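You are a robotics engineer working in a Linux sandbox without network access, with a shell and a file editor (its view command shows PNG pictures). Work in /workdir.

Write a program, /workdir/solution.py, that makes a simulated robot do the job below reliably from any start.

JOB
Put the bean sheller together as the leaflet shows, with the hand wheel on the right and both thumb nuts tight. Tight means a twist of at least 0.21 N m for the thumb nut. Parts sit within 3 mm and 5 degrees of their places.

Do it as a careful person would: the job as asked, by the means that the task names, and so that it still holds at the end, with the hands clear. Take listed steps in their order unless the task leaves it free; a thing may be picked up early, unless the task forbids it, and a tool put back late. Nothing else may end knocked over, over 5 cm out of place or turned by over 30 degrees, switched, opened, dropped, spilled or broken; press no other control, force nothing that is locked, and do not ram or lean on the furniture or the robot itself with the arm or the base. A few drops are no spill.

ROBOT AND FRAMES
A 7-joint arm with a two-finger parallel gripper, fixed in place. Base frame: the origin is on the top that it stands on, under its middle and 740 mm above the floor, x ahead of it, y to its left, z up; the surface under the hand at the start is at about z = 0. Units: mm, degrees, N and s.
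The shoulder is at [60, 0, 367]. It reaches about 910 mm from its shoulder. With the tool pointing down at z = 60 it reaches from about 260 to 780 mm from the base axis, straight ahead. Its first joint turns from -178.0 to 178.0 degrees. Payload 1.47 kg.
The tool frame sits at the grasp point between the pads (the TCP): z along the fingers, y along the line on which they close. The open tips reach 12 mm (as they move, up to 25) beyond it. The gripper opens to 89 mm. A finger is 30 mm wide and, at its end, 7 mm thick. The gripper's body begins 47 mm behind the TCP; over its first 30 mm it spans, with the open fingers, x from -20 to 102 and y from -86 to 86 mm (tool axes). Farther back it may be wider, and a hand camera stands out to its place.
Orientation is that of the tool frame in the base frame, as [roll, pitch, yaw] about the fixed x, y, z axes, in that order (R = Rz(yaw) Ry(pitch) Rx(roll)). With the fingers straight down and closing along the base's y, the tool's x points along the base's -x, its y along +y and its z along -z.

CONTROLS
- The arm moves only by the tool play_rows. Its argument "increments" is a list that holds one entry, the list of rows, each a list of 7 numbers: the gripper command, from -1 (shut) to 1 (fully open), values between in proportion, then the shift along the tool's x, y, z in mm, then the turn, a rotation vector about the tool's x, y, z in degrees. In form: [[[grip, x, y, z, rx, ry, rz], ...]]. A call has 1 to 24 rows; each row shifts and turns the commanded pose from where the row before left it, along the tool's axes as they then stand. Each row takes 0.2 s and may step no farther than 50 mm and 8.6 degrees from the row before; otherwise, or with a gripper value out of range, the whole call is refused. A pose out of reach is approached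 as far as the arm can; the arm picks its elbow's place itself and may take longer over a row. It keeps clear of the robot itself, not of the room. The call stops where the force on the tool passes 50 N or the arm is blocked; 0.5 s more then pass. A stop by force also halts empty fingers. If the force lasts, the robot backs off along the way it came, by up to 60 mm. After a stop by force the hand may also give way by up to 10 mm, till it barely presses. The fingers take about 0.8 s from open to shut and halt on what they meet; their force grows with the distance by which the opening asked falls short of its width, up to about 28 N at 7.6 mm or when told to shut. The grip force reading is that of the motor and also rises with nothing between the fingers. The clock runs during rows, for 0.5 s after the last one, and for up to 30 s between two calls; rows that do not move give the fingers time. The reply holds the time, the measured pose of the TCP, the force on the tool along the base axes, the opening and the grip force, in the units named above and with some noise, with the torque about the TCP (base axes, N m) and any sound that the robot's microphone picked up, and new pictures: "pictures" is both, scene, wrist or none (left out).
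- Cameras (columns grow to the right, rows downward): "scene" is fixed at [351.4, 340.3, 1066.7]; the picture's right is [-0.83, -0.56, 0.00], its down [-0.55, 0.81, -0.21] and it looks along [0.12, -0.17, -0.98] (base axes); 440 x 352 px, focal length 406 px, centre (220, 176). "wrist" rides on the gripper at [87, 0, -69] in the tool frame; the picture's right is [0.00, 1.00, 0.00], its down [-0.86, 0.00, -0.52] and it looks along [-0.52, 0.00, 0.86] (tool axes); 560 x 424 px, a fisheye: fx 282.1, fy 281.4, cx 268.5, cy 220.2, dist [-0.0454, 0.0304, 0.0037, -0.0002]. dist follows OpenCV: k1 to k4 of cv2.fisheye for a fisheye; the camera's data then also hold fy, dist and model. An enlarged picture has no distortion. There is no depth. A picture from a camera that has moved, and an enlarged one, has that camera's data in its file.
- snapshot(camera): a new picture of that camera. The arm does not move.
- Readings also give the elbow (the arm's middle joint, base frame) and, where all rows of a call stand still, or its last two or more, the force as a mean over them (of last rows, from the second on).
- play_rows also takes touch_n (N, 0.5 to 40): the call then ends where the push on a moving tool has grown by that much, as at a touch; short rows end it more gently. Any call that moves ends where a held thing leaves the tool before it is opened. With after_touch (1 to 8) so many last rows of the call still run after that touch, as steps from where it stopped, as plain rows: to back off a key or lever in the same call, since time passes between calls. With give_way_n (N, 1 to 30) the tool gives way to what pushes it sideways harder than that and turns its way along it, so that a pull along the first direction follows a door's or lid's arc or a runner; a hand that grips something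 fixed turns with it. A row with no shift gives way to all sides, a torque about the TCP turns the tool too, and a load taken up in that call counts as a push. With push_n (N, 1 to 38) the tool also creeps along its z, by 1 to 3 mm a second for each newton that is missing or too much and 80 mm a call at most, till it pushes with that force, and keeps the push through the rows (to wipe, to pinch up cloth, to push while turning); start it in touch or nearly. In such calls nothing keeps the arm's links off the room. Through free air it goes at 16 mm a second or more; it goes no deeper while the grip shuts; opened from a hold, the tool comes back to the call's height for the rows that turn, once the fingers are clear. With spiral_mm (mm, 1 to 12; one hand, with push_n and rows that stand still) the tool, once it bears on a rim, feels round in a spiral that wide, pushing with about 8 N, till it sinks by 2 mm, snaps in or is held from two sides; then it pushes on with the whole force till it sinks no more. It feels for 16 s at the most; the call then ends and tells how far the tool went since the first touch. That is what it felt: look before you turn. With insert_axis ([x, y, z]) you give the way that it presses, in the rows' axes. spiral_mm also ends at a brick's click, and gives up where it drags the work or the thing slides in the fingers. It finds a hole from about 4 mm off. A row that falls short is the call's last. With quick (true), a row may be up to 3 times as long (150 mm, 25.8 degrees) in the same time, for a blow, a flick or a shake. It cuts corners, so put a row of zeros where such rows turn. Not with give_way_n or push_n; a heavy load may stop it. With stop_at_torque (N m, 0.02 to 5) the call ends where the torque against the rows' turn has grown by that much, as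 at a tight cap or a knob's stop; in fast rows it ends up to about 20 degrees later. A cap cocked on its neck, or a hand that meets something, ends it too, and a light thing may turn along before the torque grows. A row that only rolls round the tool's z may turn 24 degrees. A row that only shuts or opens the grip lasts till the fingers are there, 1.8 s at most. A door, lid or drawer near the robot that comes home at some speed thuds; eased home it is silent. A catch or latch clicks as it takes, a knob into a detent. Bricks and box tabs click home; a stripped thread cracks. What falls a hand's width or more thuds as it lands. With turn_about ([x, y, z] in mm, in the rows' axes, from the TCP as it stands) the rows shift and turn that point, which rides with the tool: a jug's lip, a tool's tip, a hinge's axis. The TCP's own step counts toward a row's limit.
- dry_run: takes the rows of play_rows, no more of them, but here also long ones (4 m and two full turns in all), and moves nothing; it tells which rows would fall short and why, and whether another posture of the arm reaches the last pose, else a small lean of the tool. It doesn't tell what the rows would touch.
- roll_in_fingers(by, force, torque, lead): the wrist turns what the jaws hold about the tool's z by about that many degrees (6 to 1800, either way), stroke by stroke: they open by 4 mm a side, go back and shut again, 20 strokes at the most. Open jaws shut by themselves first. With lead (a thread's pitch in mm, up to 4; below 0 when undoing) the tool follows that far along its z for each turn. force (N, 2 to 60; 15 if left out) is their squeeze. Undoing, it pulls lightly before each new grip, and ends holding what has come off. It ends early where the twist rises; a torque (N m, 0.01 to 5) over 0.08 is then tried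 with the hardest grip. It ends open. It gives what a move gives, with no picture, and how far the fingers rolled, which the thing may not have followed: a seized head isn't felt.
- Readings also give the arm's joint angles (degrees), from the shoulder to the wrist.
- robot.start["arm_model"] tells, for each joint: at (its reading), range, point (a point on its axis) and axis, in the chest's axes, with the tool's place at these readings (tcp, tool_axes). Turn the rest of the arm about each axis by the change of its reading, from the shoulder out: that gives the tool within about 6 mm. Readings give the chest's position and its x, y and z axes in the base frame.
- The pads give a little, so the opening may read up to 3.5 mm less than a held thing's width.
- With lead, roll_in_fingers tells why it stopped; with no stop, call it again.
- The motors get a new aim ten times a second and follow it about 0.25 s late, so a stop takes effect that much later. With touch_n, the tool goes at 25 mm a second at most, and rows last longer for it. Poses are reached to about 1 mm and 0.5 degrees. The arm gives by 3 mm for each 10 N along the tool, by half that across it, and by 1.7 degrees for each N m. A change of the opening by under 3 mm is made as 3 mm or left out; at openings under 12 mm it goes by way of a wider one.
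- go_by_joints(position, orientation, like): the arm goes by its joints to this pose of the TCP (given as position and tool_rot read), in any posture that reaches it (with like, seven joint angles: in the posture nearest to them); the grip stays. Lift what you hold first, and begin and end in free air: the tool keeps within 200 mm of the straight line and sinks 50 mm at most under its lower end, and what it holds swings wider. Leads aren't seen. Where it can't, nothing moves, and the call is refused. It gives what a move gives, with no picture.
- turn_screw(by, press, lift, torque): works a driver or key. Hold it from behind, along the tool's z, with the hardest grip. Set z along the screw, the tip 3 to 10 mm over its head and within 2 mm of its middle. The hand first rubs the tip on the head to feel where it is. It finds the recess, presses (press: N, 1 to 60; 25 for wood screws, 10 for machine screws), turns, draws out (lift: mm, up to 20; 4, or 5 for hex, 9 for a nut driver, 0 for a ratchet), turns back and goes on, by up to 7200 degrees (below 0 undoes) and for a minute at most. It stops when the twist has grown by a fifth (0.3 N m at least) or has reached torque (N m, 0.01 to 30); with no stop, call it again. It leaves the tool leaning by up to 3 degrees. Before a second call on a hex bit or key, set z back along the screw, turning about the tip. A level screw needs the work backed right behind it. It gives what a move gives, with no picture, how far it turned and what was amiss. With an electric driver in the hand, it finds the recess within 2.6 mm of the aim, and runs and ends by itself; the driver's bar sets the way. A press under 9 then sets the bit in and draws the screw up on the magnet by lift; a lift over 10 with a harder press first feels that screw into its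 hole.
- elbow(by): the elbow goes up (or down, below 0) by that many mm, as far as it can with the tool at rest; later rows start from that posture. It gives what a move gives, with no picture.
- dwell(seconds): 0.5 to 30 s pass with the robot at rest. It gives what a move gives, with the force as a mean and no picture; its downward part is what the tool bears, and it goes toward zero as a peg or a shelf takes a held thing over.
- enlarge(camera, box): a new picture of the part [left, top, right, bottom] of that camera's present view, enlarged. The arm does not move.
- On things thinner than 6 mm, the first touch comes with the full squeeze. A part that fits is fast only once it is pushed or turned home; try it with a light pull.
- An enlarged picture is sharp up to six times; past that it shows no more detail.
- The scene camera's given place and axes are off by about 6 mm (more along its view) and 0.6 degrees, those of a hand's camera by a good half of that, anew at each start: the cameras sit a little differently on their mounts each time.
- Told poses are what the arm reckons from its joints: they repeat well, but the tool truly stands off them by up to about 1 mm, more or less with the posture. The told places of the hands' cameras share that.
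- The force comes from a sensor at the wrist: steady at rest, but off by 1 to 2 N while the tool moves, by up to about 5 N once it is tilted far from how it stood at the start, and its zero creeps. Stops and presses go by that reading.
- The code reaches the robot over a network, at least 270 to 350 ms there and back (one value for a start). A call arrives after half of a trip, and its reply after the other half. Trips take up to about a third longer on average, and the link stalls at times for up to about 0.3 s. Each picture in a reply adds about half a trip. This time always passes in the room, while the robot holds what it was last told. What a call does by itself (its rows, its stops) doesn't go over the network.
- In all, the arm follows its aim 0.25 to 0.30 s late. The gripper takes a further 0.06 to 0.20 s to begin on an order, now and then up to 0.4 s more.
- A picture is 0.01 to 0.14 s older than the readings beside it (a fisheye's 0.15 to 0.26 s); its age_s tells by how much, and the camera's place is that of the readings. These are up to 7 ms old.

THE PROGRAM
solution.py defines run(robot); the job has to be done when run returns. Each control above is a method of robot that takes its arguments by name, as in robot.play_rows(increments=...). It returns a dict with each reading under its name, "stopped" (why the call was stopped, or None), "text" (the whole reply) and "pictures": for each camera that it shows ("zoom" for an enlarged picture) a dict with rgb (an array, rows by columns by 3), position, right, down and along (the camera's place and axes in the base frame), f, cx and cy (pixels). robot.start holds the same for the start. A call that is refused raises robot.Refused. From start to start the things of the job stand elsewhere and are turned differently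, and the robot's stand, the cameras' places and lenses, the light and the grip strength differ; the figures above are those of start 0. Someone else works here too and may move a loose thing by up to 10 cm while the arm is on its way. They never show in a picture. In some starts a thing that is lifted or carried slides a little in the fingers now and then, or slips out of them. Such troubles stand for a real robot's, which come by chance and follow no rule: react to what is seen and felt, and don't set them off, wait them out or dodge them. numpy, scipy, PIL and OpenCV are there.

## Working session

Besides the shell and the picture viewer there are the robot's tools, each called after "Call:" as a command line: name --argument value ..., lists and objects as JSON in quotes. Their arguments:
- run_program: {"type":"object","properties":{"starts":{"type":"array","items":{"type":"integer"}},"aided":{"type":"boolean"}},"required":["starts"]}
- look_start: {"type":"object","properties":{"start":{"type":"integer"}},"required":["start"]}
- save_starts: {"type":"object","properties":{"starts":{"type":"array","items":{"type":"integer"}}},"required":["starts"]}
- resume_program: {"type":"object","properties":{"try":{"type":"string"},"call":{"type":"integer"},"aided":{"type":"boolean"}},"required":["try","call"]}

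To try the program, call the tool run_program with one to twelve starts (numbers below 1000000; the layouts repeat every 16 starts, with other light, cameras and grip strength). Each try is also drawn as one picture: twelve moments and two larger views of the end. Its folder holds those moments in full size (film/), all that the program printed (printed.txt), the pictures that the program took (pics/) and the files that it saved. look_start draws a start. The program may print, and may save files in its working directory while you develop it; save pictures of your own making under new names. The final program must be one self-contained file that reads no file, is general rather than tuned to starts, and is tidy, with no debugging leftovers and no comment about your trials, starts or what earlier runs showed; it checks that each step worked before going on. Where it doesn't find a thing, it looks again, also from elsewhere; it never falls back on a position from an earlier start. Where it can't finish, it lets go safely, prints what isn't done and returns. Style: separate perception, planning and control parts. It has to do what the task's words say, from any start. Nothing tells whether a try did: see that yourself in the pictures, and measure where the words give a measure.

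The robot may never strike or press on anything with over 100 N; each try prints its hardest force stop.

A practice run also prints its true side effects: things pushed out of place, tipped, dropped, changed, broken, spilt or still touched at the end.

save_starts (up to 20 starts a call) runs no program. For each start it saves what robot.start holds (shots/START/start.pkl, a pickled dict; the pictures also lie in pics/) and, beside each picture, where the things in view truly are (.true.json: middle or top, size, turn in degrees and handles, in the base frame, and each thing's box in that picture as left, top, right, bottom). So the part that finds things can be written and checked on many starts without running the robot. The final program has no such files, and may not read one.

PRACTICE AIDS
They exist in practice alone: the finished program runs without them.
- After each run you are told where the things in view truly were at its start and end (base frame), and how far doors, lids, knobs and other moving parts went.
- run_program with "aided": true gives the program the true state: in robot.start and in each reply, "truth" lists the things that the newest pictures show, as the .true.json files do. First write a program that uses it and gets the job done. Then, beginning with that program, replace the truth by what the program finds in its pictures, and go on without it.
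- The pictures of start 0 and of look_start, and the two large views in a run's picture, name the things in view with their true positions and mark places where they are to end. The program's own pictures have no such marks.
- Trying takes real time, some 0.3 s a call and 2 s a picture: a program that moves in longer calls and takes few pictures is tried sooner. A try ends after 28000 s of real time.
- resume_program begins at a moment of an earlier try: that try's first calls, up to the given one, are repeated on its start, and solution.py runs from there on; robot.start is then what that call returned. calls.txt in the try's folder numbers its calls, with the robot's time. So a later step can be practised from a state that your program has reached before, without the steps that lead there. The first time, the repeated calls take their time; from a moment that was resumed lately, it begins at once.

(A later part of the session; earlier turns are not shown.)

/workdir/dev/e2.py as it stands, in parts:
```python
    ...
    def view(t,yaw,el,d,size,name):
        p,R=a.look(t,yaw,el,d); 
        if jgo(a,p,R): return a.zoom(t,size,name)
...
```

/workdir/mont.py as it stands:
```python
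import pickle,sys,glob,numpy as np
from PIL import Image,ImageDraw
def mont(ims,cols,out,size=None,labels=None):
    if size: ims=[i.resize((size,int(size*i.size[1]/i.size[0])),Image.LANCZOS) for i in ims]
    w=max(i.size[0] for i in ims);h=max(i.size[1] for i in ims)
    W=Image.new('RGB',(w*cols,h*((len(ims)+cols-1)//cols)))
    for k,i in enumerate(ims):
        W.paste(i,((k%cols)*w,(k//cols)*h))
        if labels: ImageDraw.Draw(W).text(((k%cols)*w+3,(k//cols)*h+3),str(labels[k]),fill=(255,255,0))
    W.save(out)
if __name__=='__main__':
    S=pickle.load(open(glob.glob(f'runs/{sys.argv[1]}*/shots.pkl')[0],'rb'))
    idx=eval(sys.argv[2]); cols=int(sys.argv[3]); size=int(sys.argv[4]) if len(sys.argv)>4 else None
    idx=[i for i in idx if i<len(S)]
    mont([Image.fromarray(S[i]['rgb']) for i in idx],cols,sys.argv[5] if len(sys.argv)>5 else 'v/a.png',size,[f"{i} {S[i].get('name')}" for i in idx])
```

View /workdir/v/a.png

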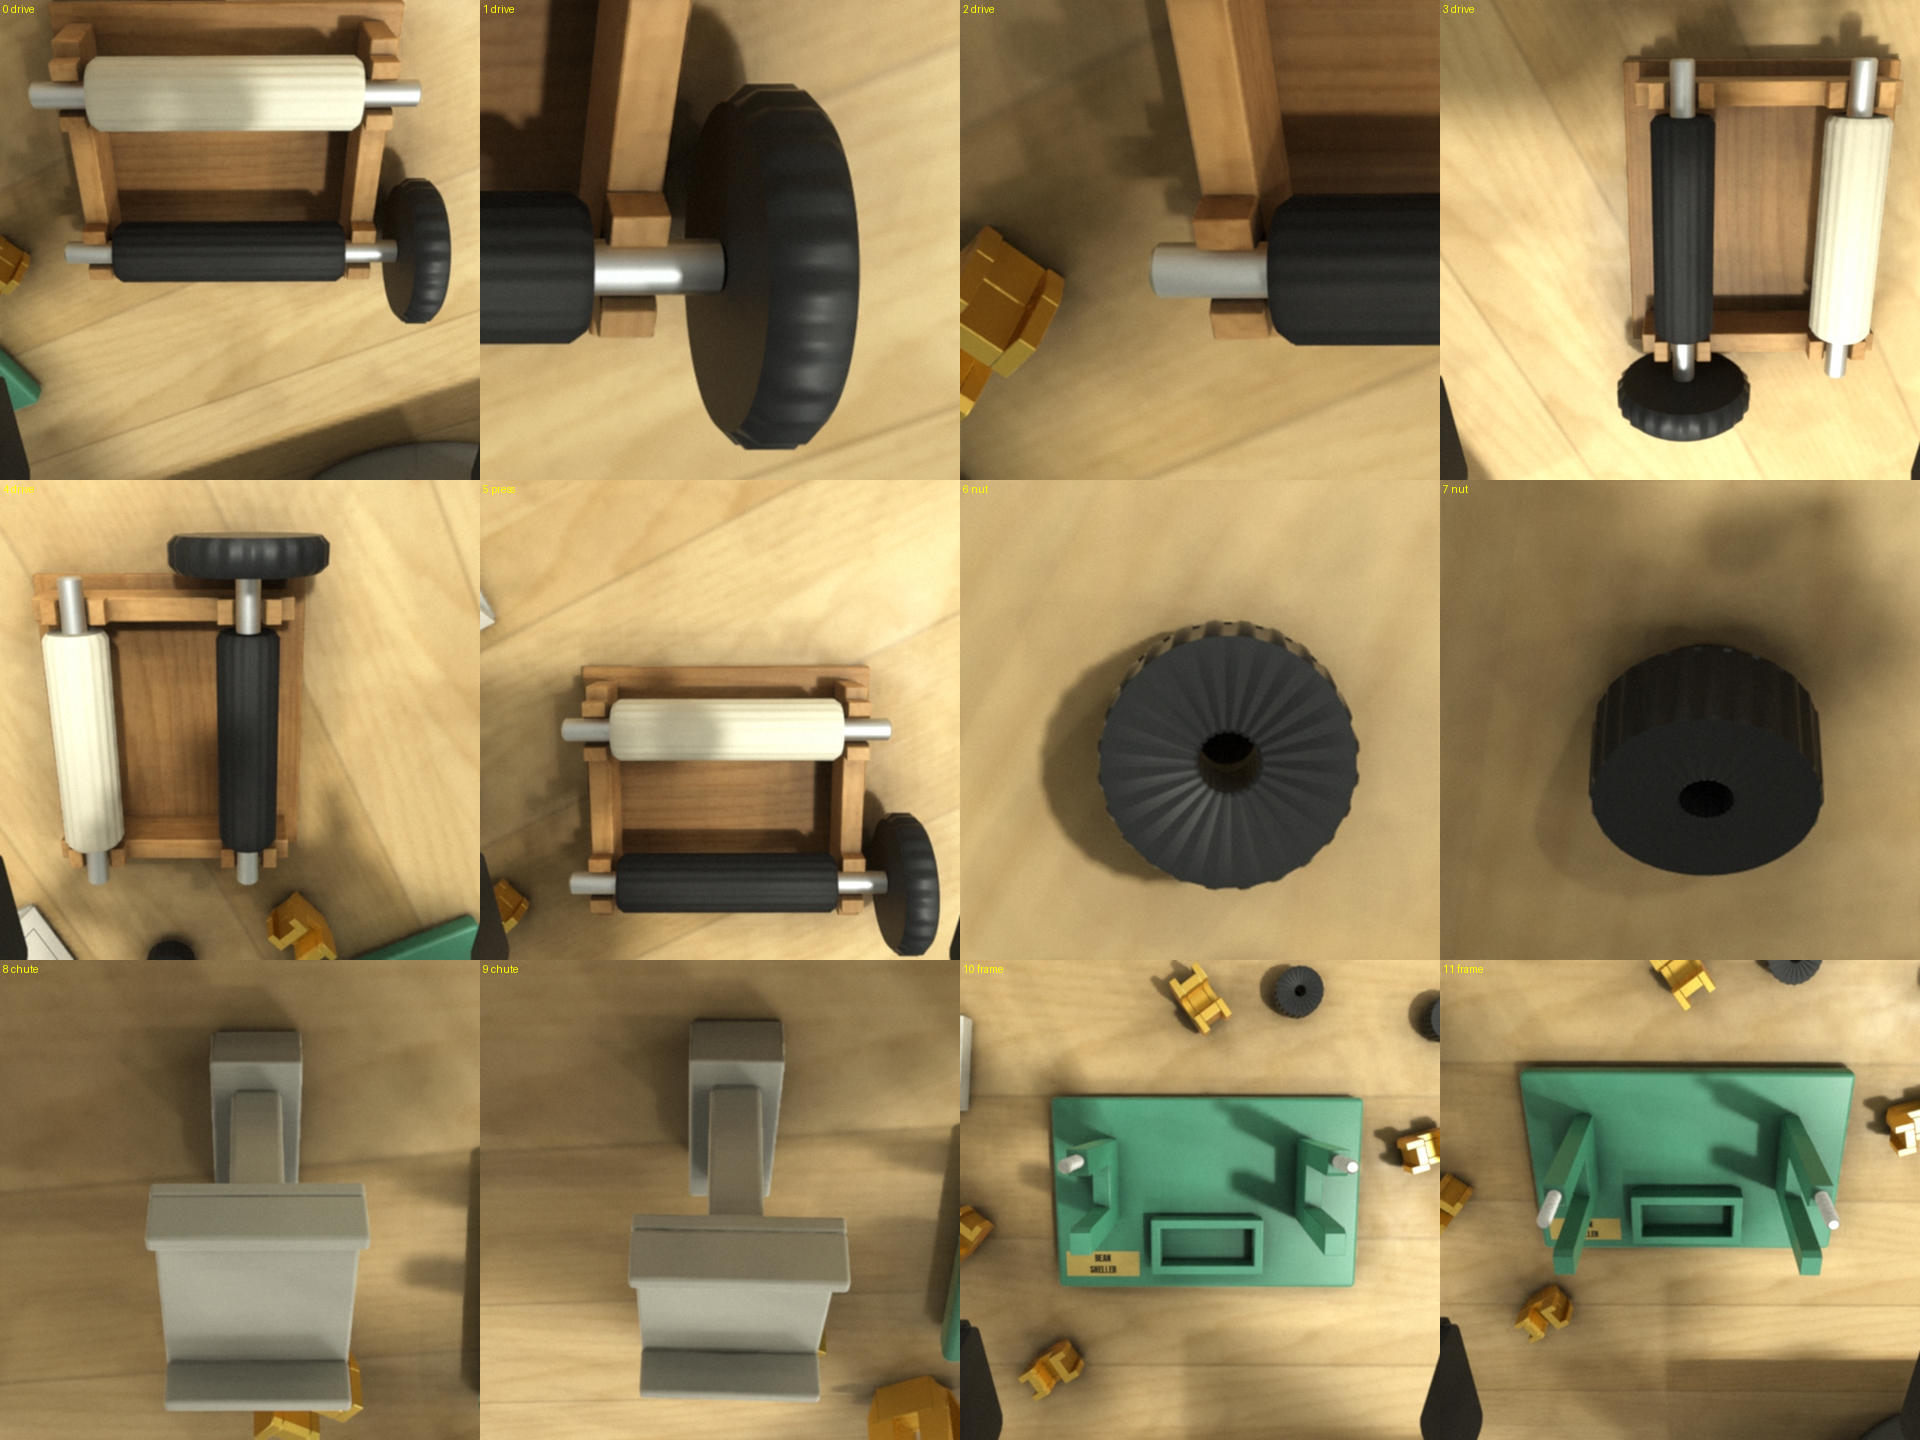

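View /workdir/v/b.png

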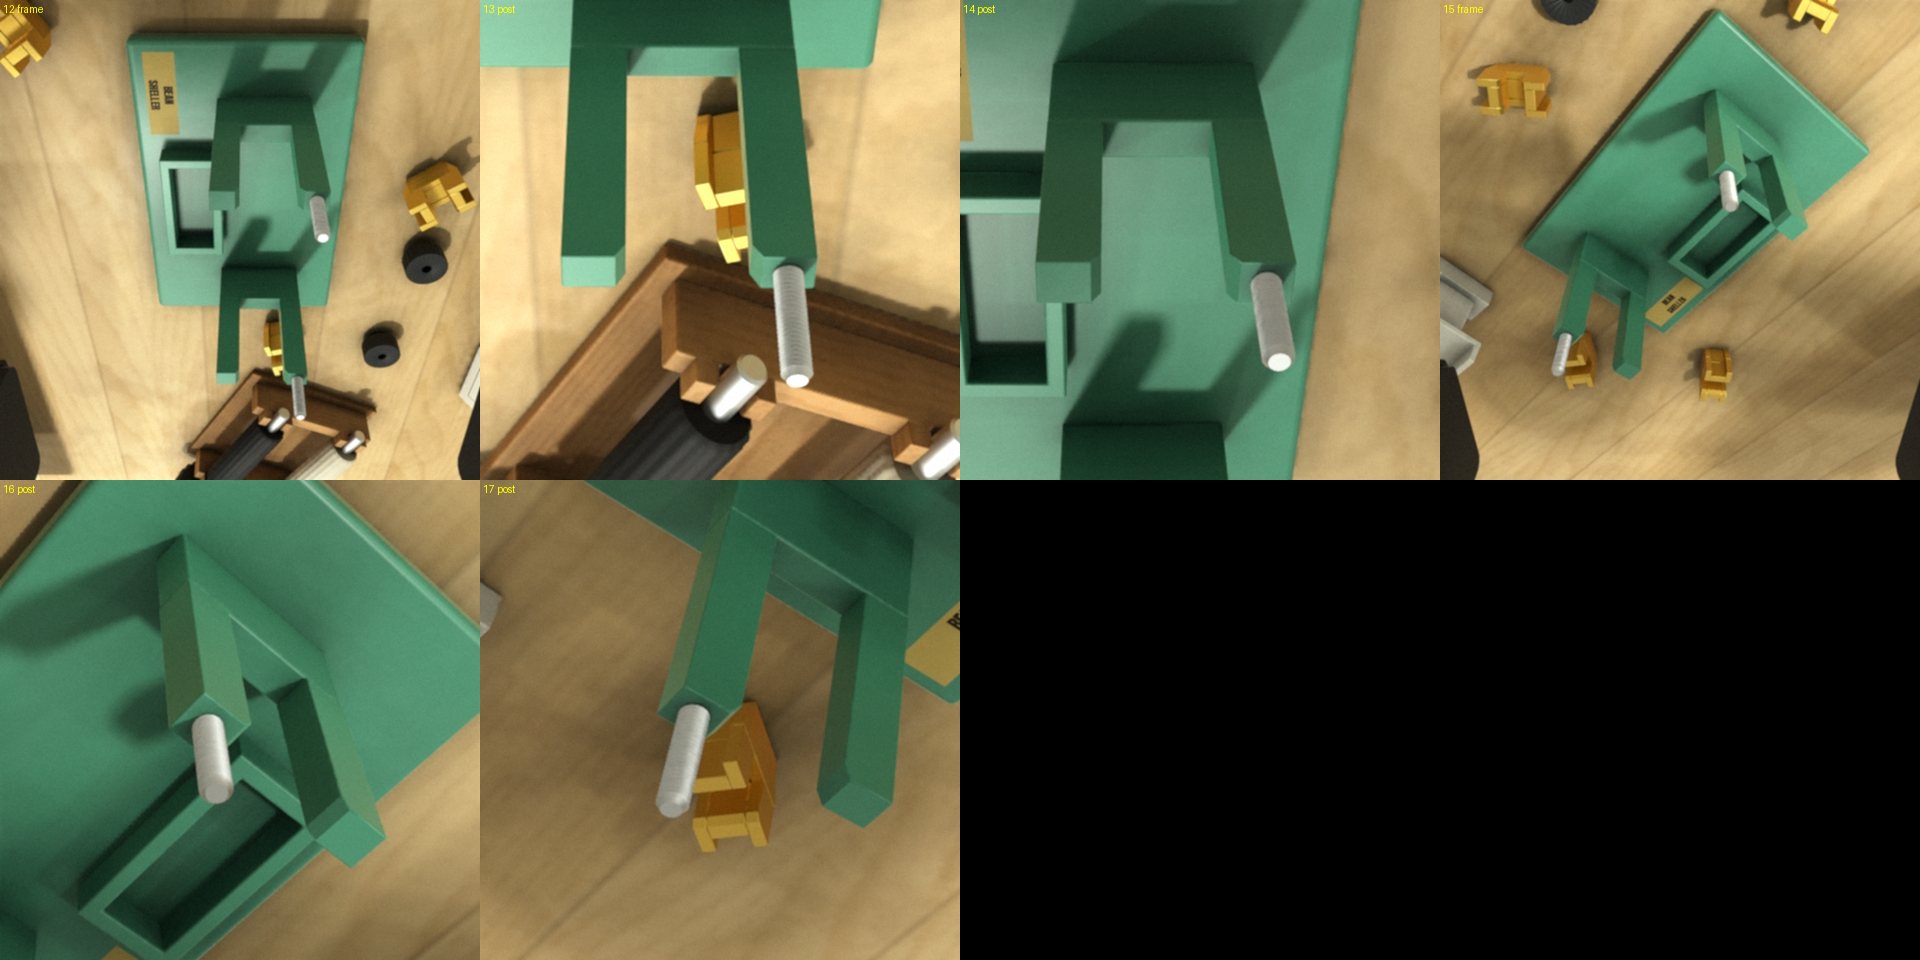

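```bash
cd /workdir; mkdir -p src; cat > src/00_head.py <<'E'
"""Assemble the bean sheller.

The file has five parts: geometry, the parts' shapes, perception, planning and
control; the job itself comes last. Units are mm, degrees and N, and a pose is
a 4 x 4 matrix in the base frame unless a name says otherwise.
"""
import itertools
from dataclasses import dataclass, field

import cv2
import numpy as np
from scipy.spatial import ConvexHull
from scipy.spatial.transform import Rotation


# --------------------------------------------------------------------------
# Geometry
# --------------------------------------------------------------------------

X, Y, Z = np.eye(3)


def pose(position=(0, 0, 0), rotation=None):
    matrix = np.eye(4)
    matrix[:3, 3] = position
    if rotation is not None:
        matrix[:3, :3] = rotation
    return matrix


def shift(x=0.0, y=0.0, z=0.0):
    return pose((x, y, z))


def turn(axis, degrees):
    """The pose that turns about a unit axis through the origin."""
    return pose(rotation=cv2.Rodrigues(np.radians(degrees) * np.asarray(axis, float))[0])


def twist(vector):
    """The pose for a small shift (mm) and rotation vector (radians)."""
    return pose(vector[:3], cv2.Rodrigues(np.array(vector[3:], float))[0])


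def inverse(matrix):
    return pose(-matrix[:3, :3].T @ matrix[:3, 3], matrix[:3, :3].T)


def carry(matrix, points):
    return np.asarray(points, float) @ matrix[:3, :3].T + matrix[:3, 3]


def unit(vectors):
    return vectors / np.maximum(np.linalg.norm(vectors, axis=-1, keepdims=True), 1e-9)


def rotation_vector(matrix):
    return Rotation.from_matrix(matrix[:3, :3]).as_rotvec()


def angle_between(a, b):
    return float(np.degrees(np.arccos(np.clip(unit(a) @ unit(b), -1, 1))))


def heading(vector):
    return float(np.degrees(np.arctan2(vector[1], vector[0])))


def wrap(degrees):
    return (degrees + 180) % 360 - 180


def blend(start, end, share):
    """The pose that lies the given share of the way from start to end."""
    swing = rotation_vector(inverse(start) @ end) * share
    return pose(start[:3, 3] + (end[:3, 3] - start[:3, 3]) * share,
                start[:3, :3] @ cv2.Rodrigues(swing)[0])


def box(x, y, z):
    return np.array(list(itertools.product(x, y, z)), float)


def prism(x, outline):
    """An outline in the y-z plane drawn out along x."""
    return np.array([(a, b, c) for a in x for b, c in outline], float)


def lathe(profile, axis, sides=32):
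    """A round body about the x or z axis from (place along the axis, radius) pairs."""
    angles = np.arange(sides) * 2 * np.pi / sides
    points = np.array([(radius * np.cos(a), radius * np.sin(a), along)
                       for along, radius in profile for a in angles])
    return points[:, [2, 0, 1]] if axis == "x" else points


def circle(centre, radius):
    return lathe([(0, radius)], "z", 20) + centre


class Shape:
    """A union of convex pieces, each of one colour, with lines drawn on it."""

    def __init__(self, pieces, marks=()):
        self.pieces = [corners for _, corners in pieces]
        self.colours = [colour for colour, _ in pieces]
        self.corners = np.vstack(self.pieces + list(marks))
        self.low, self.high = self.corners.min(0), self.corners.max(0)
        self.middle = (self.low + self.high) / 2
        self.radius = float(np.linalg.norm(self.corners - self.middle, axis=1).max())
        planes, self.first_plane, edges, normals, base = [], [], [], [], 0
        for corners in self.pieces:
            hull = ConvexHull(corners)
            self.first_plane.append(len(planes))
            _, distinct = np.unique(hull.equations.round(4) + 0.0, axis=0, return_index=True)
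            planes.extend(hull.equations[distinct])
            for face, neighbours in enumerate(hull.neighbors):
                for corner, other in enumerate(neighbours):
                    sides = hull.equations[[face, other], :3]
                    if face < other and sides[0] @ sides[1] < 0.9999:
                        edges.append(base + np.delete(hull.simplices[face], corner))
                        normals.append(sides)
            base += len(corners)
        self.drawn = np.arange(len(edges) + sum(map(len, marks))) >= len(edges)
        for loop in marks:
            edges.extend(base + np.array([i, (i + 1) % len(loop)]) for i in range(len(loop)))
            normals.extend([(Z, Z)] * len(loop))
            base += len(loop)
        self.planes, self.edges, self.edge_normals = map(np.array, (planes, edges, normals))
        self.sharp = np.einsum("ij,ij->i", *self.edge_normals.transpose(1, 0, 2)) < 0.8

    def cast(self, origin, rays):
        """How far along each ray the shape is met (inf for a miss), and the normal there."""
        slope = rays @ self.planes[:, :3].T
        height = self.planes[:, :3] @ origin + self.planes[:, 3]
        reach = -height / np.where(np.abs(slope) < 1e-12, 1e-12, slope)
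        entries = np.where(slope < 0, reach, -np.inf)
        enter = np.maximum.reduceat(entries, self.first_plane, axis=1)
        leave = np.minimum.reduceat(np.where(slope < 0, np.inf, reach), self.first_plane, axis=1)
        depth = np.where((enter < leave) & (enter > 0), enter, np.inf).min(1)
        return depth, self.planes[np.abs(entries - np.nan_to_num(depth, posinf=0)[:, None]).argmin(1), :3]

    def distance(self, points):
        """A lower bound of each point's distance from the shape; below 0 inside."""
        heights = points @ self.planes[:, :3].T + self.planes[:, 3]
        return np.maximum.reduceat(heights, self.first_plane, axis=1).min(1)
E
cat > src/20_vision.py <<'E'


# --------------------------------------------------------------------------
# Perception: pictures and edge fitting
# --------------------------------------------------------------------------

class View:
    """One picture with its camera. `mount` corrects the camera's told pose."""

    def __init__(self, picture, mount=None, hidden_by=()):
        self.rgb = picture["rgb"]
        axes = np.array([picture["right"], picture["down"], picture["along"]], float).T
        self.told = pose(picture["position"], Rotation.from_matrix(axes).as_matrix())
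        self.mount = np.eye(4) if mount is None else mount
        self.focal = np.array([picture["f"], picture.get("fy", picture["f"])], float)
        self.centre = np.array([picture["cx"], picture["cy"]], float) - 0.5
        self.fisheye = picture["dist"] if picture.get("model") == "fisheye" else None
        self.size = np.array(self.rgb.shape[1::-1])
        self.hidden_by = list(hidden_by)
        self.smooth = cv2.GaussianBlur(self.rgb.astype(np.float32), (0, 0), 0.9)

    @property
    def camera(self):
        return self.told @ self.mount

    def _bend(self, angle):
        return angle * (1 + sum(k * angle ** (2 * i + 2) for i, k in enumerate(self.fisheye)))

    def project(self, points):
        local = carry(inverse(self.camera), points)
        if self.fisheye is None:
            flat = local[..., :2] / np.maximum(local[..., 2:], 1e-3)
        else:
            off_axis = np.maximum(np.linalg.norm(local[..., :2], axis=-1, keepdims=True), 1e-9)
            flat = local[..., :2] / off_axis * self._bend(np.arctan2(off_axis, local[..., 2:]))
        return flat * self.focal + self.centre

    def rays(self, pixels):
        flat = (np.asarray(pixels, float) - self.centre) / self.focal
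        if self.fisheye is None:
            local = unit(np.concatenate([flat, np.ones_like(flat[..., :1])], -1))
        else:
            angles = np.linspace(0, 1.6, 400)
            angle = np.interp(np.linalg.norm(flat, axis=-1, keepdims=True), self._bend(angles), angles)
            local = np.concatenate([unit(flat) * np.sin(angle), np.cos(angle)], -1)
        return local @ self.camera[:3, :3].T

    def on_level(self, pixels, height):
        """Where the pixels' rays meet the level plane at that height."""
        eye, rays = self.camera[:3, 3], self.rays(pixels)
        return eye + rays * ((height - eye[2]) / np.minimum(rays[..., 2:], -1e-3))

    def shows(self, pixels, border=0):
        return ((pixels >= border) & (pixels <= self.size - 1 - border)).all(-1)

    def pixels_per_mm(self, point):
        return self.focal[0] / np.linalg.norm(point - self.camera[:3, 3])

    def sample(self, pixels, image=None):
        pixels = pixels.astype(np.float32)
        return cv2.remap(self.smooth if image is None else image, pixels[..., 0], pixels[..., 1],
                         cv2.INTER_LINEAR, borderMode=cv2.BORDER_REPLICATE)


def depth_along(bodies, eye, rays):
    """The nearest hit of each ray on any of the (shape, pose) pairs."""
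    depth = np.full(len(rays), np.inf)
    for shape, place in bodies:
        towards = carry(place, shape.middle) - eye
        near = np.linalg.norm(np.cross(rays, towards), axis=1) < shape.radius
        if near.any():
            hits, _ = shape.cast(carry(inverse(place), eye), rays[near] @ place[:3, :3])
            depth[near] = np.minimum(depth[near], hits)
    return depth


@dataclass
class Outline:
    """Points on the edges that a shape should show in a view, in the shape's frame."""
    points: np.ndarray
    tangents: np.ndarray
    contour: np.ndarray
    edge: np.ndarray
    share: np.ndarray


def outline(shape, place, view, others=(), spacing=7.0):
    eye = carry(inverse(place), view.camera[:3, 3])
    start, end = shape.corners[shape.edges[:, 0]], shape.corners[shape.edges[:, 1]]
    facing = np.einsum("ijk,ik->ij", shape.edge_normals, eye - start) > 0
    wanted = (facing[:, 0] != facing[:, 1]) | (facing.all(1) & (shape.sharp | shape.drawn))
    lengths = np.linalg.norm(np.cross(end - start, unit(start - eye)), axis=1) * wanted
    scale = view.pixels_per_mm(carry(place, shape.middle))
    ends = np.cumsum(lengths)
    marks = np.arange(0.37, ends[-1], max(spacing / scale, ends[-1] / 1500))
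    edge = np.searchsorted(ends, marks)
    share = 1 - (ends[edge] - marks) / lengths[edge]
    points = start[edge] + (end - start)[edge] * share[:, None]
    tangents = unit(end - start)[edge]
    keep = view.shows(view.project(carry(place, points)), 4)
    points, tangents, edge, share = points[keep], tangents[keep], edge[keep], share[keep]

    distance = np.linalg.norm(points - eye, axis=1)
    across = unit(np.cross(tangents, points - eye)) * 0.08
    left, left_normal = shape.cast(eye, unit(points + across - eye))
    right, right_normal = shape.cast(eye, unit(points - across - eye))
    with np.errstate(invalid="ignore"):
        step = np.abs(left - right) > 2.0
    crease = np.einsum("ij,ij->i", left_normal, right_normal) < 0.8
    keep = (np.abs(np.minimum(left, right) - distance) < 0.7) & (step | crease | shape.drawn[edge])
    covered = depth_along(list(others) + view.hidden_by, view.camera[:3, 3],
                          unit(points - eye) @ place[:3, :3].T)
    keep &= covered > distance - 0.5
    contour = np.isinf(np.maximum(left, right))
    return Outline(points[keep], tangents[keep], contour[keep], edge[keep], share[keep])


class EdgeMatch:
    """The picture's edges that lie near an outline, searched across each of its points."""
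    KEPT = 3
    LEAST_CONTRAST = 0.011

    def __init__(self, view, lines, place, reach):
        self.view, self.lines = view, lines
        points = carry(place, lines.points)
        self.origin = view.project(points)
        along = unit(view.project(points + 0.1 * lines.tangents @ place[:3, :3].T) - self.origin)
        self.normal = along[:, ::-1] * (1, -1)
        steps = np.arange(-np.ceil(reach) - 2, np.ceil(reach) + 2.1)
        grid = self.origin[:, None] + self.normal[:, None] * steps[:, None]
        profile = sum(view.sample(grid + along[:, None] * slide) for slide in (-3, -1.5, 0, 1.5, 3)) / 5
        slope = np.linalg.norm(profile[:, 2:] - profile[:, :-2], axis=2) / 2
        level = np.linalg.norm(profile[:, 1:-1], axis=2)[:, 1:-1] + 60
        before, here, after = slope[:, :-2], slope[:, 1:-1], slope[:, 2:]
        contrast = np.where((here >= before) & (here > after), here / level, 0)
        offsets = steps[2:-2] + 0.5 * (before - after) / np.minimum(before - 2 * here + after, -1e-6)
        best = np.argsort(-contrast, axis=1)[:, :self.KEPT]
        self.offsets = np.take_along_axis(offsets, best, 1)
        contrast = np.take_along_axis(contrast, best, 1)
        self.strength = np.where(contrast > self.LEAST_CONTRAST,
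                                 np.minimum(contrast / 0.04, 1) * np.sqrt(contrast / (contrast[:, :1] + 1e-9)), 0)

    def residuals(self, place, spread):
        """Each point's miss in pixels and its weight; spread is the miss still expected."""
        moved = np.einsum("ij,ij->i", self.view.project(carry(place, self.lines.points)) - self.origin,
                          self.normal)
        misses = self.offsets - moved[:, None]
        weights = self.strength * np.exp(-0.5 * (misses / spread) ** 2)
        pick = weights.argmax(1)[:, None]
        return np.take_along_axis(misses, pick, 1)[:, 0], np.take_along_axis(weights, pick, 1)[:, 0]

    def gradient(self, place):
        """How each point's pixel moves across its edge per mm that it shifts in the base frame."""
        points = carry(place, self.lines.points)
        here = self.view.project(points)
        return np.stack([np.einsum("ij,ij->i", self.view.project(points + 0.01 * axis) - here, self.normal)
                         for axis in np.eye(3)], 1) / 0.01
E
cat > dev/models0.py <<'E'
def frame_p(d):
    P=[('green',box((-d['L'],d['L']),(-d['W'],d['W']),(0,d['H'])))]
    for sx in(-1,1):
        x=(sx*d['ux']-d['ut'],sx*d['ux']+d['ut']);y=d['uy'];s=d['slot'];w=d['pw'];T=d['top'];c=d['ch'];cz=d['chz']
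        P.append(('green',box(x,(y-s-w,y+s+w),(d['H'],d['floor']))))
        for sy in(-1,1):
            P.append(('green',prism(x,[(y+sy*s,d['floor']),(y+sy*(s+w),d['floor']),(y+sy*(s+w),T),(y+sy*(s+c),T),(y+sy*s,T-cz)])))
        P.append(('steel',lathe([(T,d['sr']),(d['st']-1,d['sr']),(d['st'],d['sr']-1)],'z',16)+(sx*d['ux'],d['sy'],0)))
    y=d['ky'];a,b,t,h=d['ka'],d['kb'],d['kt'],(d['H'],d['kh'])
    for s in(-1,1):
        P.append(('green',box((s*a,s*(a+t)),(y-b-t,y+b+t),h)));P.append(('green',box((-a,a),(y+s*b,y+s*(b+t)),h)))
    return P,[np.array([(d['lx0'],d['ly0'],d['H']),(d['lx1'],d['ly0'],d['H']),(d['lx1'],d['ly1'],d['H']),(d['lx0'],d['ly1'],d['H'])])]
frame_d=dict(L=95,W=60,H=10,ux=60,ut=5,uy=8,slot=12.5,pw=12,top=100,ch=2,chz=4,floor=36,sr=3,st=125,sy=26,ky=-36,ka=28,kb=11,kt=5,kh=20,lx0=-90,lx1=-44,ly0=-53,ly1=-37)
def bearing_p(d):
    P=[];H=d['H'];n=d['n'];c=d['c'];f=d['f']
    for x,l,b in(((-d['T'],-d['g']),d['L'],d['b']),((d['g'],d['T']),d['L'],d['b']),((-d['g'],d['g']),d['w'],d['wb'])):
        P.append(('brass',prism(x,[(-b,0),(b,0),(l,f),(-l,f)])))
        for s in(-1,1): P.append(('brass',prism(x,[(s*n,f),(s*l,f),(s*l,H),(s*(n+c),H),(s*n,H-d['cz'])])))
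    return P,[]
bearing_d=dict(H=28,n=5.5,c=1.5,cz=2,f=12,T=9.5,g=5.5,L=17,b=12,w=12,wb=11)
def chute_p(d):
    P=[('grey',box((-d['fa'],d['fa']),(-d['fb'],d['fb']),(0,d['fh']))),('grey',box((-d['sa'],d['sa']),(-d['sb'],d['sb']),(d['fh'],d['t0']))),
       ('grey',box((-d['A'],d['A']),(-d['B'],d['B']),(d['t0'],d['t1'])))]
    for s in(-1,1): P.append(('grey',box((s*d['wi'],s*d['A']),(-d['B'],d['B']),(d['t1'],d['H']))))
    return P,[]
chute_d=dict(fa=27,fb=10.5,fh=10,sa=20,sb=6,t0=58,t1=61,A=30,B=22,wi=26,H=73)
def guard_p(d):
    P=[('green',box((-d['L'],d['L']),(-d['W'],d['W']),(d['z0'],d['z1']))),('green',box((-d['ha'],d['ha']),(d['hy']-d['hb'],d['hy']+d['hb']),(d['z1'],d['H'])))]
    for s in(-1,1): P.append(('green',box((s*d['f0'],s*d['f1']),(-d['fw'],d['fw']),(0,d['z0']))))
    return P,[circle((s*d['hx'],d['oy'],d['z1']),d['r']) for s in(-1,1)]
guard_d=dict(L=72,W=27.5,z0=8,z1=15,H=36,ha=28,hb=7,hy=0,f0=50,f1=70,fw=27,hx=60,oy=17,r=4)
def nut_p(d):
    return [('black',lathe([(d['z0'],d['R']),(d['H'],d['R'])],'z')),('black',lathe([(0,d['r']),(d['z0'],d['r'])],'z',16))],[circle((0,0,d['H']),d['h'])]
nut_d=dict(R=14,z0=5,H=18,r=8,h=3.2)
def drive_p(d):
    return [('steel',lathe([(d['s0'],d['s']),(d['w0'],d['s'])],'x',16)),('black',lathe([(-d['B'],d['r']-d['c']),(d['c']-d['B'],d['r']),(d['B']-d['c'],d['r']),(d['B'],d['r']-d['c'])],'x')),
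            ('black',lathe([(d['w0'],d['R']-d['e']),(d['w0']+d['e'],d['R']),(d['w1']-d['e'],d['R']),(d['w1'],d['R']-d['e'])],'x'))],[]
drive_d=dict(s0=-72,s=5,w0=74,w1=88,B=50,r=13.3,c=2,R=31.5,e=2)
def press_p(d):
    return [('steel',lathe([(-d['s0'],d['s']),(d['s0'],d['s'])],'x',16)),('cream',lathe([(-d['B'],d['r']-d['c']),(d['c']-d['B'],d['r']),(d['B']-d['c'],d['r']),(d['B'],d['r']-d['c'])],'x'))],[]
press_d=dict(s0=72,s=5,B=50,r=13.3,c=2)
E
cat > dimfit.py <<'E'
import pickle,sys,glob
for f in('src/00_head.py','src/20_vision.py','dev/models0.py'): exec(open(f).read())
from PIL import Image
from mont import mont
np.set_printoptions(suppress=True,precision=2,linewidth=170)
def P(x,y,yaw,z=0): return shift(x,y,z)@turn(Z,yaw)
S={r:pickle.load(open(glob.glob(f'runs/{r}*/shots.pkl')[0],'rb')) for r in('004','008')}
objs=[('frame','004',P(289,-175,-96),[13,14,15,16]),('bearing','004',P(401,79,-133),[17,18,19,20]),('chute','004',P(263,148,51),[21,22,24]),('guard','004',P(530,258,53),[25,26,27]),
('frame','008',P(322,250,-90),range(10,18)),('chute','008',P(403,409,-7),[8,9]),('nut','008',P(428,106,0),[6,7]),('drive','008',P(320,-13,-117,36)@shift(-8),range(6)),('press','008',P(388,-38,-117,36),[0,3,4,5]),('bearing','008',P(437,254,126),[12,15])]
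objs=[list(o) for o in objs]
names=['frame','bearing','chute','guard','nut','drive','press']
D={n:{k:float(v) for k,v in globals()[n+'_d'].items()} for n in names};D0={n:dict(D[n]) for n in D}
mount={r:np.eye(4) for r in S};V={(r,i):View(S[r][i]) for o in objs for r in[o[1]] for i in o[3]};jit={k:np.zeros(6) for k in V}
idx={};n=0
def alloc(k,m):
    global n
    idx[k]=np.arange(n,n+m);n+=m
for r in S: alloc(r,6)
for k in range(len(objs)): alloc(k,6)
for k in V: alloc(k,6)
for m in names: alloc(m,len(D[m]))
def draw(out,sel):
    ims=[]
    for k,i in sel:
        o=objs[k];v=V[o[1],i];sh=Shape(*globals()[o[0]+'_p'](D[o[0]]));L=outline(sh,o[2],v,spacing=4)
        im=cv2.resize((255*(v.rgb/255)**.7).astype(np.uint8),None,fx=1.15,fy=1.15)
        for u in (v.project(carry(o[2],L.points))+.5)*1.15-.5: cv2.circle(im,tuple(np.round(u*8).astype(int)),6,(255,0,0),-1,cv2.LINE_AA,3)
        ims.append(Image.fromarray(im))
    mont(ims,3,out)
for it,(mm,dimfree) in enumerate([(5,0),(4,0),(3,0),(2.5,0),(2,1),(2,1),(2,1),(1.5,1),(1.5,1),(1.2,1),(1,1),(1,1),(.7,1),(.7,1),(.5,1),(.5,1),(.5,1)]):
    H=np.zeros((n,n));g=np.zeros(n);st=[]
    sh={m:Shape(*globals()[m+'_p'](D[m])) for m in names}
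    dC={}
    for m in names:
        c=[]
        for k in D[m]:
            p,mk=globals()[m+'_p']({**D[m],k:D[m][k]+.01});c.append((np.vstack([q for _,q in p]+list(mk))-sh[m].corners)/.01)
        dC[m]=np.array(c)
    for k,(m,r,T,ii) in enumerate(objs):
        for i in ii:
            v=V[r,i];v.mount=mount[r]@twist(jit[r,i]);L=outline(sh[m],T,v);s=v.pixels_per_mm(T[:3,3])
            E=EdgeMatch(v,L,T,mm*s*1.5+2);res,w=E.residuals(T,max(mm*s*.6,1));G=E.gradient(T);pts=carry(T,L.points)
            J=np.zeros((len(res),n));J[:,idx[k]]=np.c_[G,np.cross(pts-T[:3,3],G)]
            Gc=G@v.camera[:3,:3];pc=carry(inverse(v.camera),pts);J[:,idx[r]]=J[:,idx[r,i]]=-np.c_[Gc,np.cross(pc,Gc)]
            e=sh[m].edges[L.edge];dp=dC[m][:,e[:,0]]*(1-L.share[:,None])+dC[m][:,e[:,1]]*L.share[:,None]
            J[:,idx[m]]=np.einsum('knj,nj->nk',dp,G@T[:3,:3])
            w=w/(max(s*.25,1)**2)/4
            H+=J.T@(J*w[:,None]);g+=J.T@(w*res);st.append(np.sqrt((w*res**2).sum()/w.sum())/s)
    def prior(k,sig,cur):
        H[idx[k],idx[k]]+=1/np.array(sig)**2;g[idx[k]]-=np.array(cur)/np.array(sig)**2
    for r in S: prior(r,[4,4,4,.01,.01,.01],np.r_[mount[r][:3,3],rotation_vector(mount[r])])
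    for k,o in enumerate(objs): prior(k,[10,10,1e-3,1e-5,1e-5,.1 if o[0]!='nut' else 1e-5],np.zeros(6))
    for k in V: prior(k,[.4,.4,.4,.001,.001,.001],jit[k])
    for m in names: prior(m,[(.02 if (m,k) in(('frame','L'),('frame','W'),('frame','st'),('bearing','H'),('chute','H'),('guard','H'),('nut','H')) else 3) if dimfree else 1e-3 for k in D[m]],[D[m][k]-D0[m][k] for k in D[m]])
    x=np.linalg.solve(H,g)
    for r in S: mount[r]=mount[r]@twist(x[idx[r]])
    for k,o in enumerate(objs): t=twist(x[idx[k]]);o[2]=pose(o[2][:3,3]+t[:3,3],t[:3,:3]@o[2][:3,:3])
    for k in V: jit[k]+=x[idx[k]]
    for m in names:
        for k,dx in zip(D[m],x[idx[m]]): D[m][k]+=dx
print(np.array(st))
for r in S: print(r,mount[r][:3,3],np.degrees(rotation_vector(mount[r])))
for o in objs: print(o[0],o[2][:3,3],round(heading(o[2][:3,0]),2))
print('jit',np.std([j[:3] for j in jit.values()],0),np.degrees(np.std([j[3:] for j in jit.values()],0)))
for m in names: print(m,{k:round(float(v),2) for k,v in D[m].items()})
draw('v/a.png',[(0,13),(4,12),(4,16),(4,13),(1,19),(1,20)]);draw('v/b.png',[(1,18),(5,9),(3,27),(6,7),(7,0),(2,24)])
E
time python3 dimfit.py
```

```text
[0.26 0.29 0.31 0.33 0.18 0.17 0.16 0.13 0.22 0.19 0.16 0.16 0.15 0.13 0.3  0.29 0.45 0.14 0.19 0.31 0.17 0.14 0.13 0.23 0.12 0.11 0.13 0.08 0.07 0.22 0.16 0.15 0.14
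 0.18 0.23 0.22 0.48 0.36]
004 [-4.61  1.85 -2.78] [-0.16 -0.04  0.04]
008 [-1.25  1.19  0.93] [ 0.55 -0.22 -0.14]
frame [ 288.18 -174.74    0.  ] -96.25
bearing [401.26  74.62  -0.  ] -132.88
chute [262.21 147.71  -0.  ] 50.92
guard [527.94 258.69  -0.  ] 53.49
frame [321.79 249.78   0.  ] -90.06
chute [400.22 407.84  -0.  ] -6.68
nut [426.8  106.53  -0.  ] 0.0
drive [322.16  -5.74  36.  ] -116.67
press [386.33 -38.03  36.  ] -116.69
bearing [436.57 253.37   0.  ] 125.28
jit [0.31 0.52 0.43] [0.05 0.03 0.01]
frame {'L': 95.01, 'W': 60.0, 'H': 10.55, 'ux': 60.07, 'ut': 4.82, 'uy': 9.23, 'slot': 12.41, 'pw': 12.36, 'top': 100.52, 'ch': 1.95, 'chz': 2.64, 'floor': 33.83, 'sr': 2.96, 'st': 125.0, 'sy': 28.68, 'ky': -33.64, 'ka': 29.25, 'kb': 11.93, 'kt': 5.29, 'kh': 20.16, 'lx0': -90.01, 'lx1': -43.5, 'ly0': -51.88, 'ly1': -37.38}
bearing {'H': 28.0, 'n': 4.25, 'c': 1.5, 'cz': -0.04, 'f': 14.08, 'T': 9.1, 'g': 6.0, 'L': 14.3, 'b': 13.98, 'w': 10.92, 'wb': 7.33}
chute {'fa': 28.54, 'fb': 11.13, 'fh': 12.57, 'sa': 20.08, 'sb': 6.12, 't0': 53.72, 't1': 57.76, 'A': 27.75, 'B': 22.34, 'wi': 27.75, 'H': 72.99}
guard {'L': 71.45, 'W': 27.31, 'z0': 13.57, 'z1': 13.61, 'H': 36.0, 'ha': 27.25, 'hb': 6.69, 'hy': -2.71, 'f0': 50.43, 'f1': 68.9, 'fw': 25.7, 'hx': 59.63, 'oy': 16.86, 'r': 3.64}
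nut {'R': 13.67, 'z0': 5.81, 'H': 18.0, 'r': 8.0, 'h': 3.3}
drive {'s0': -70.85, 's': 4.95, 'w0': 73.71, 'w1': 87.65, 'B': 49.4, 'r': 11.45, 'c': -0.0, 'R': 29.02, 'e': 0.0}
press {'s0': 71.07, 's': 5.02, 'B': 49.23, 'r': 13.42, 'c': 0.14}
real	0m18.431s
user	0m20.691s
sys	0m0.512s
```

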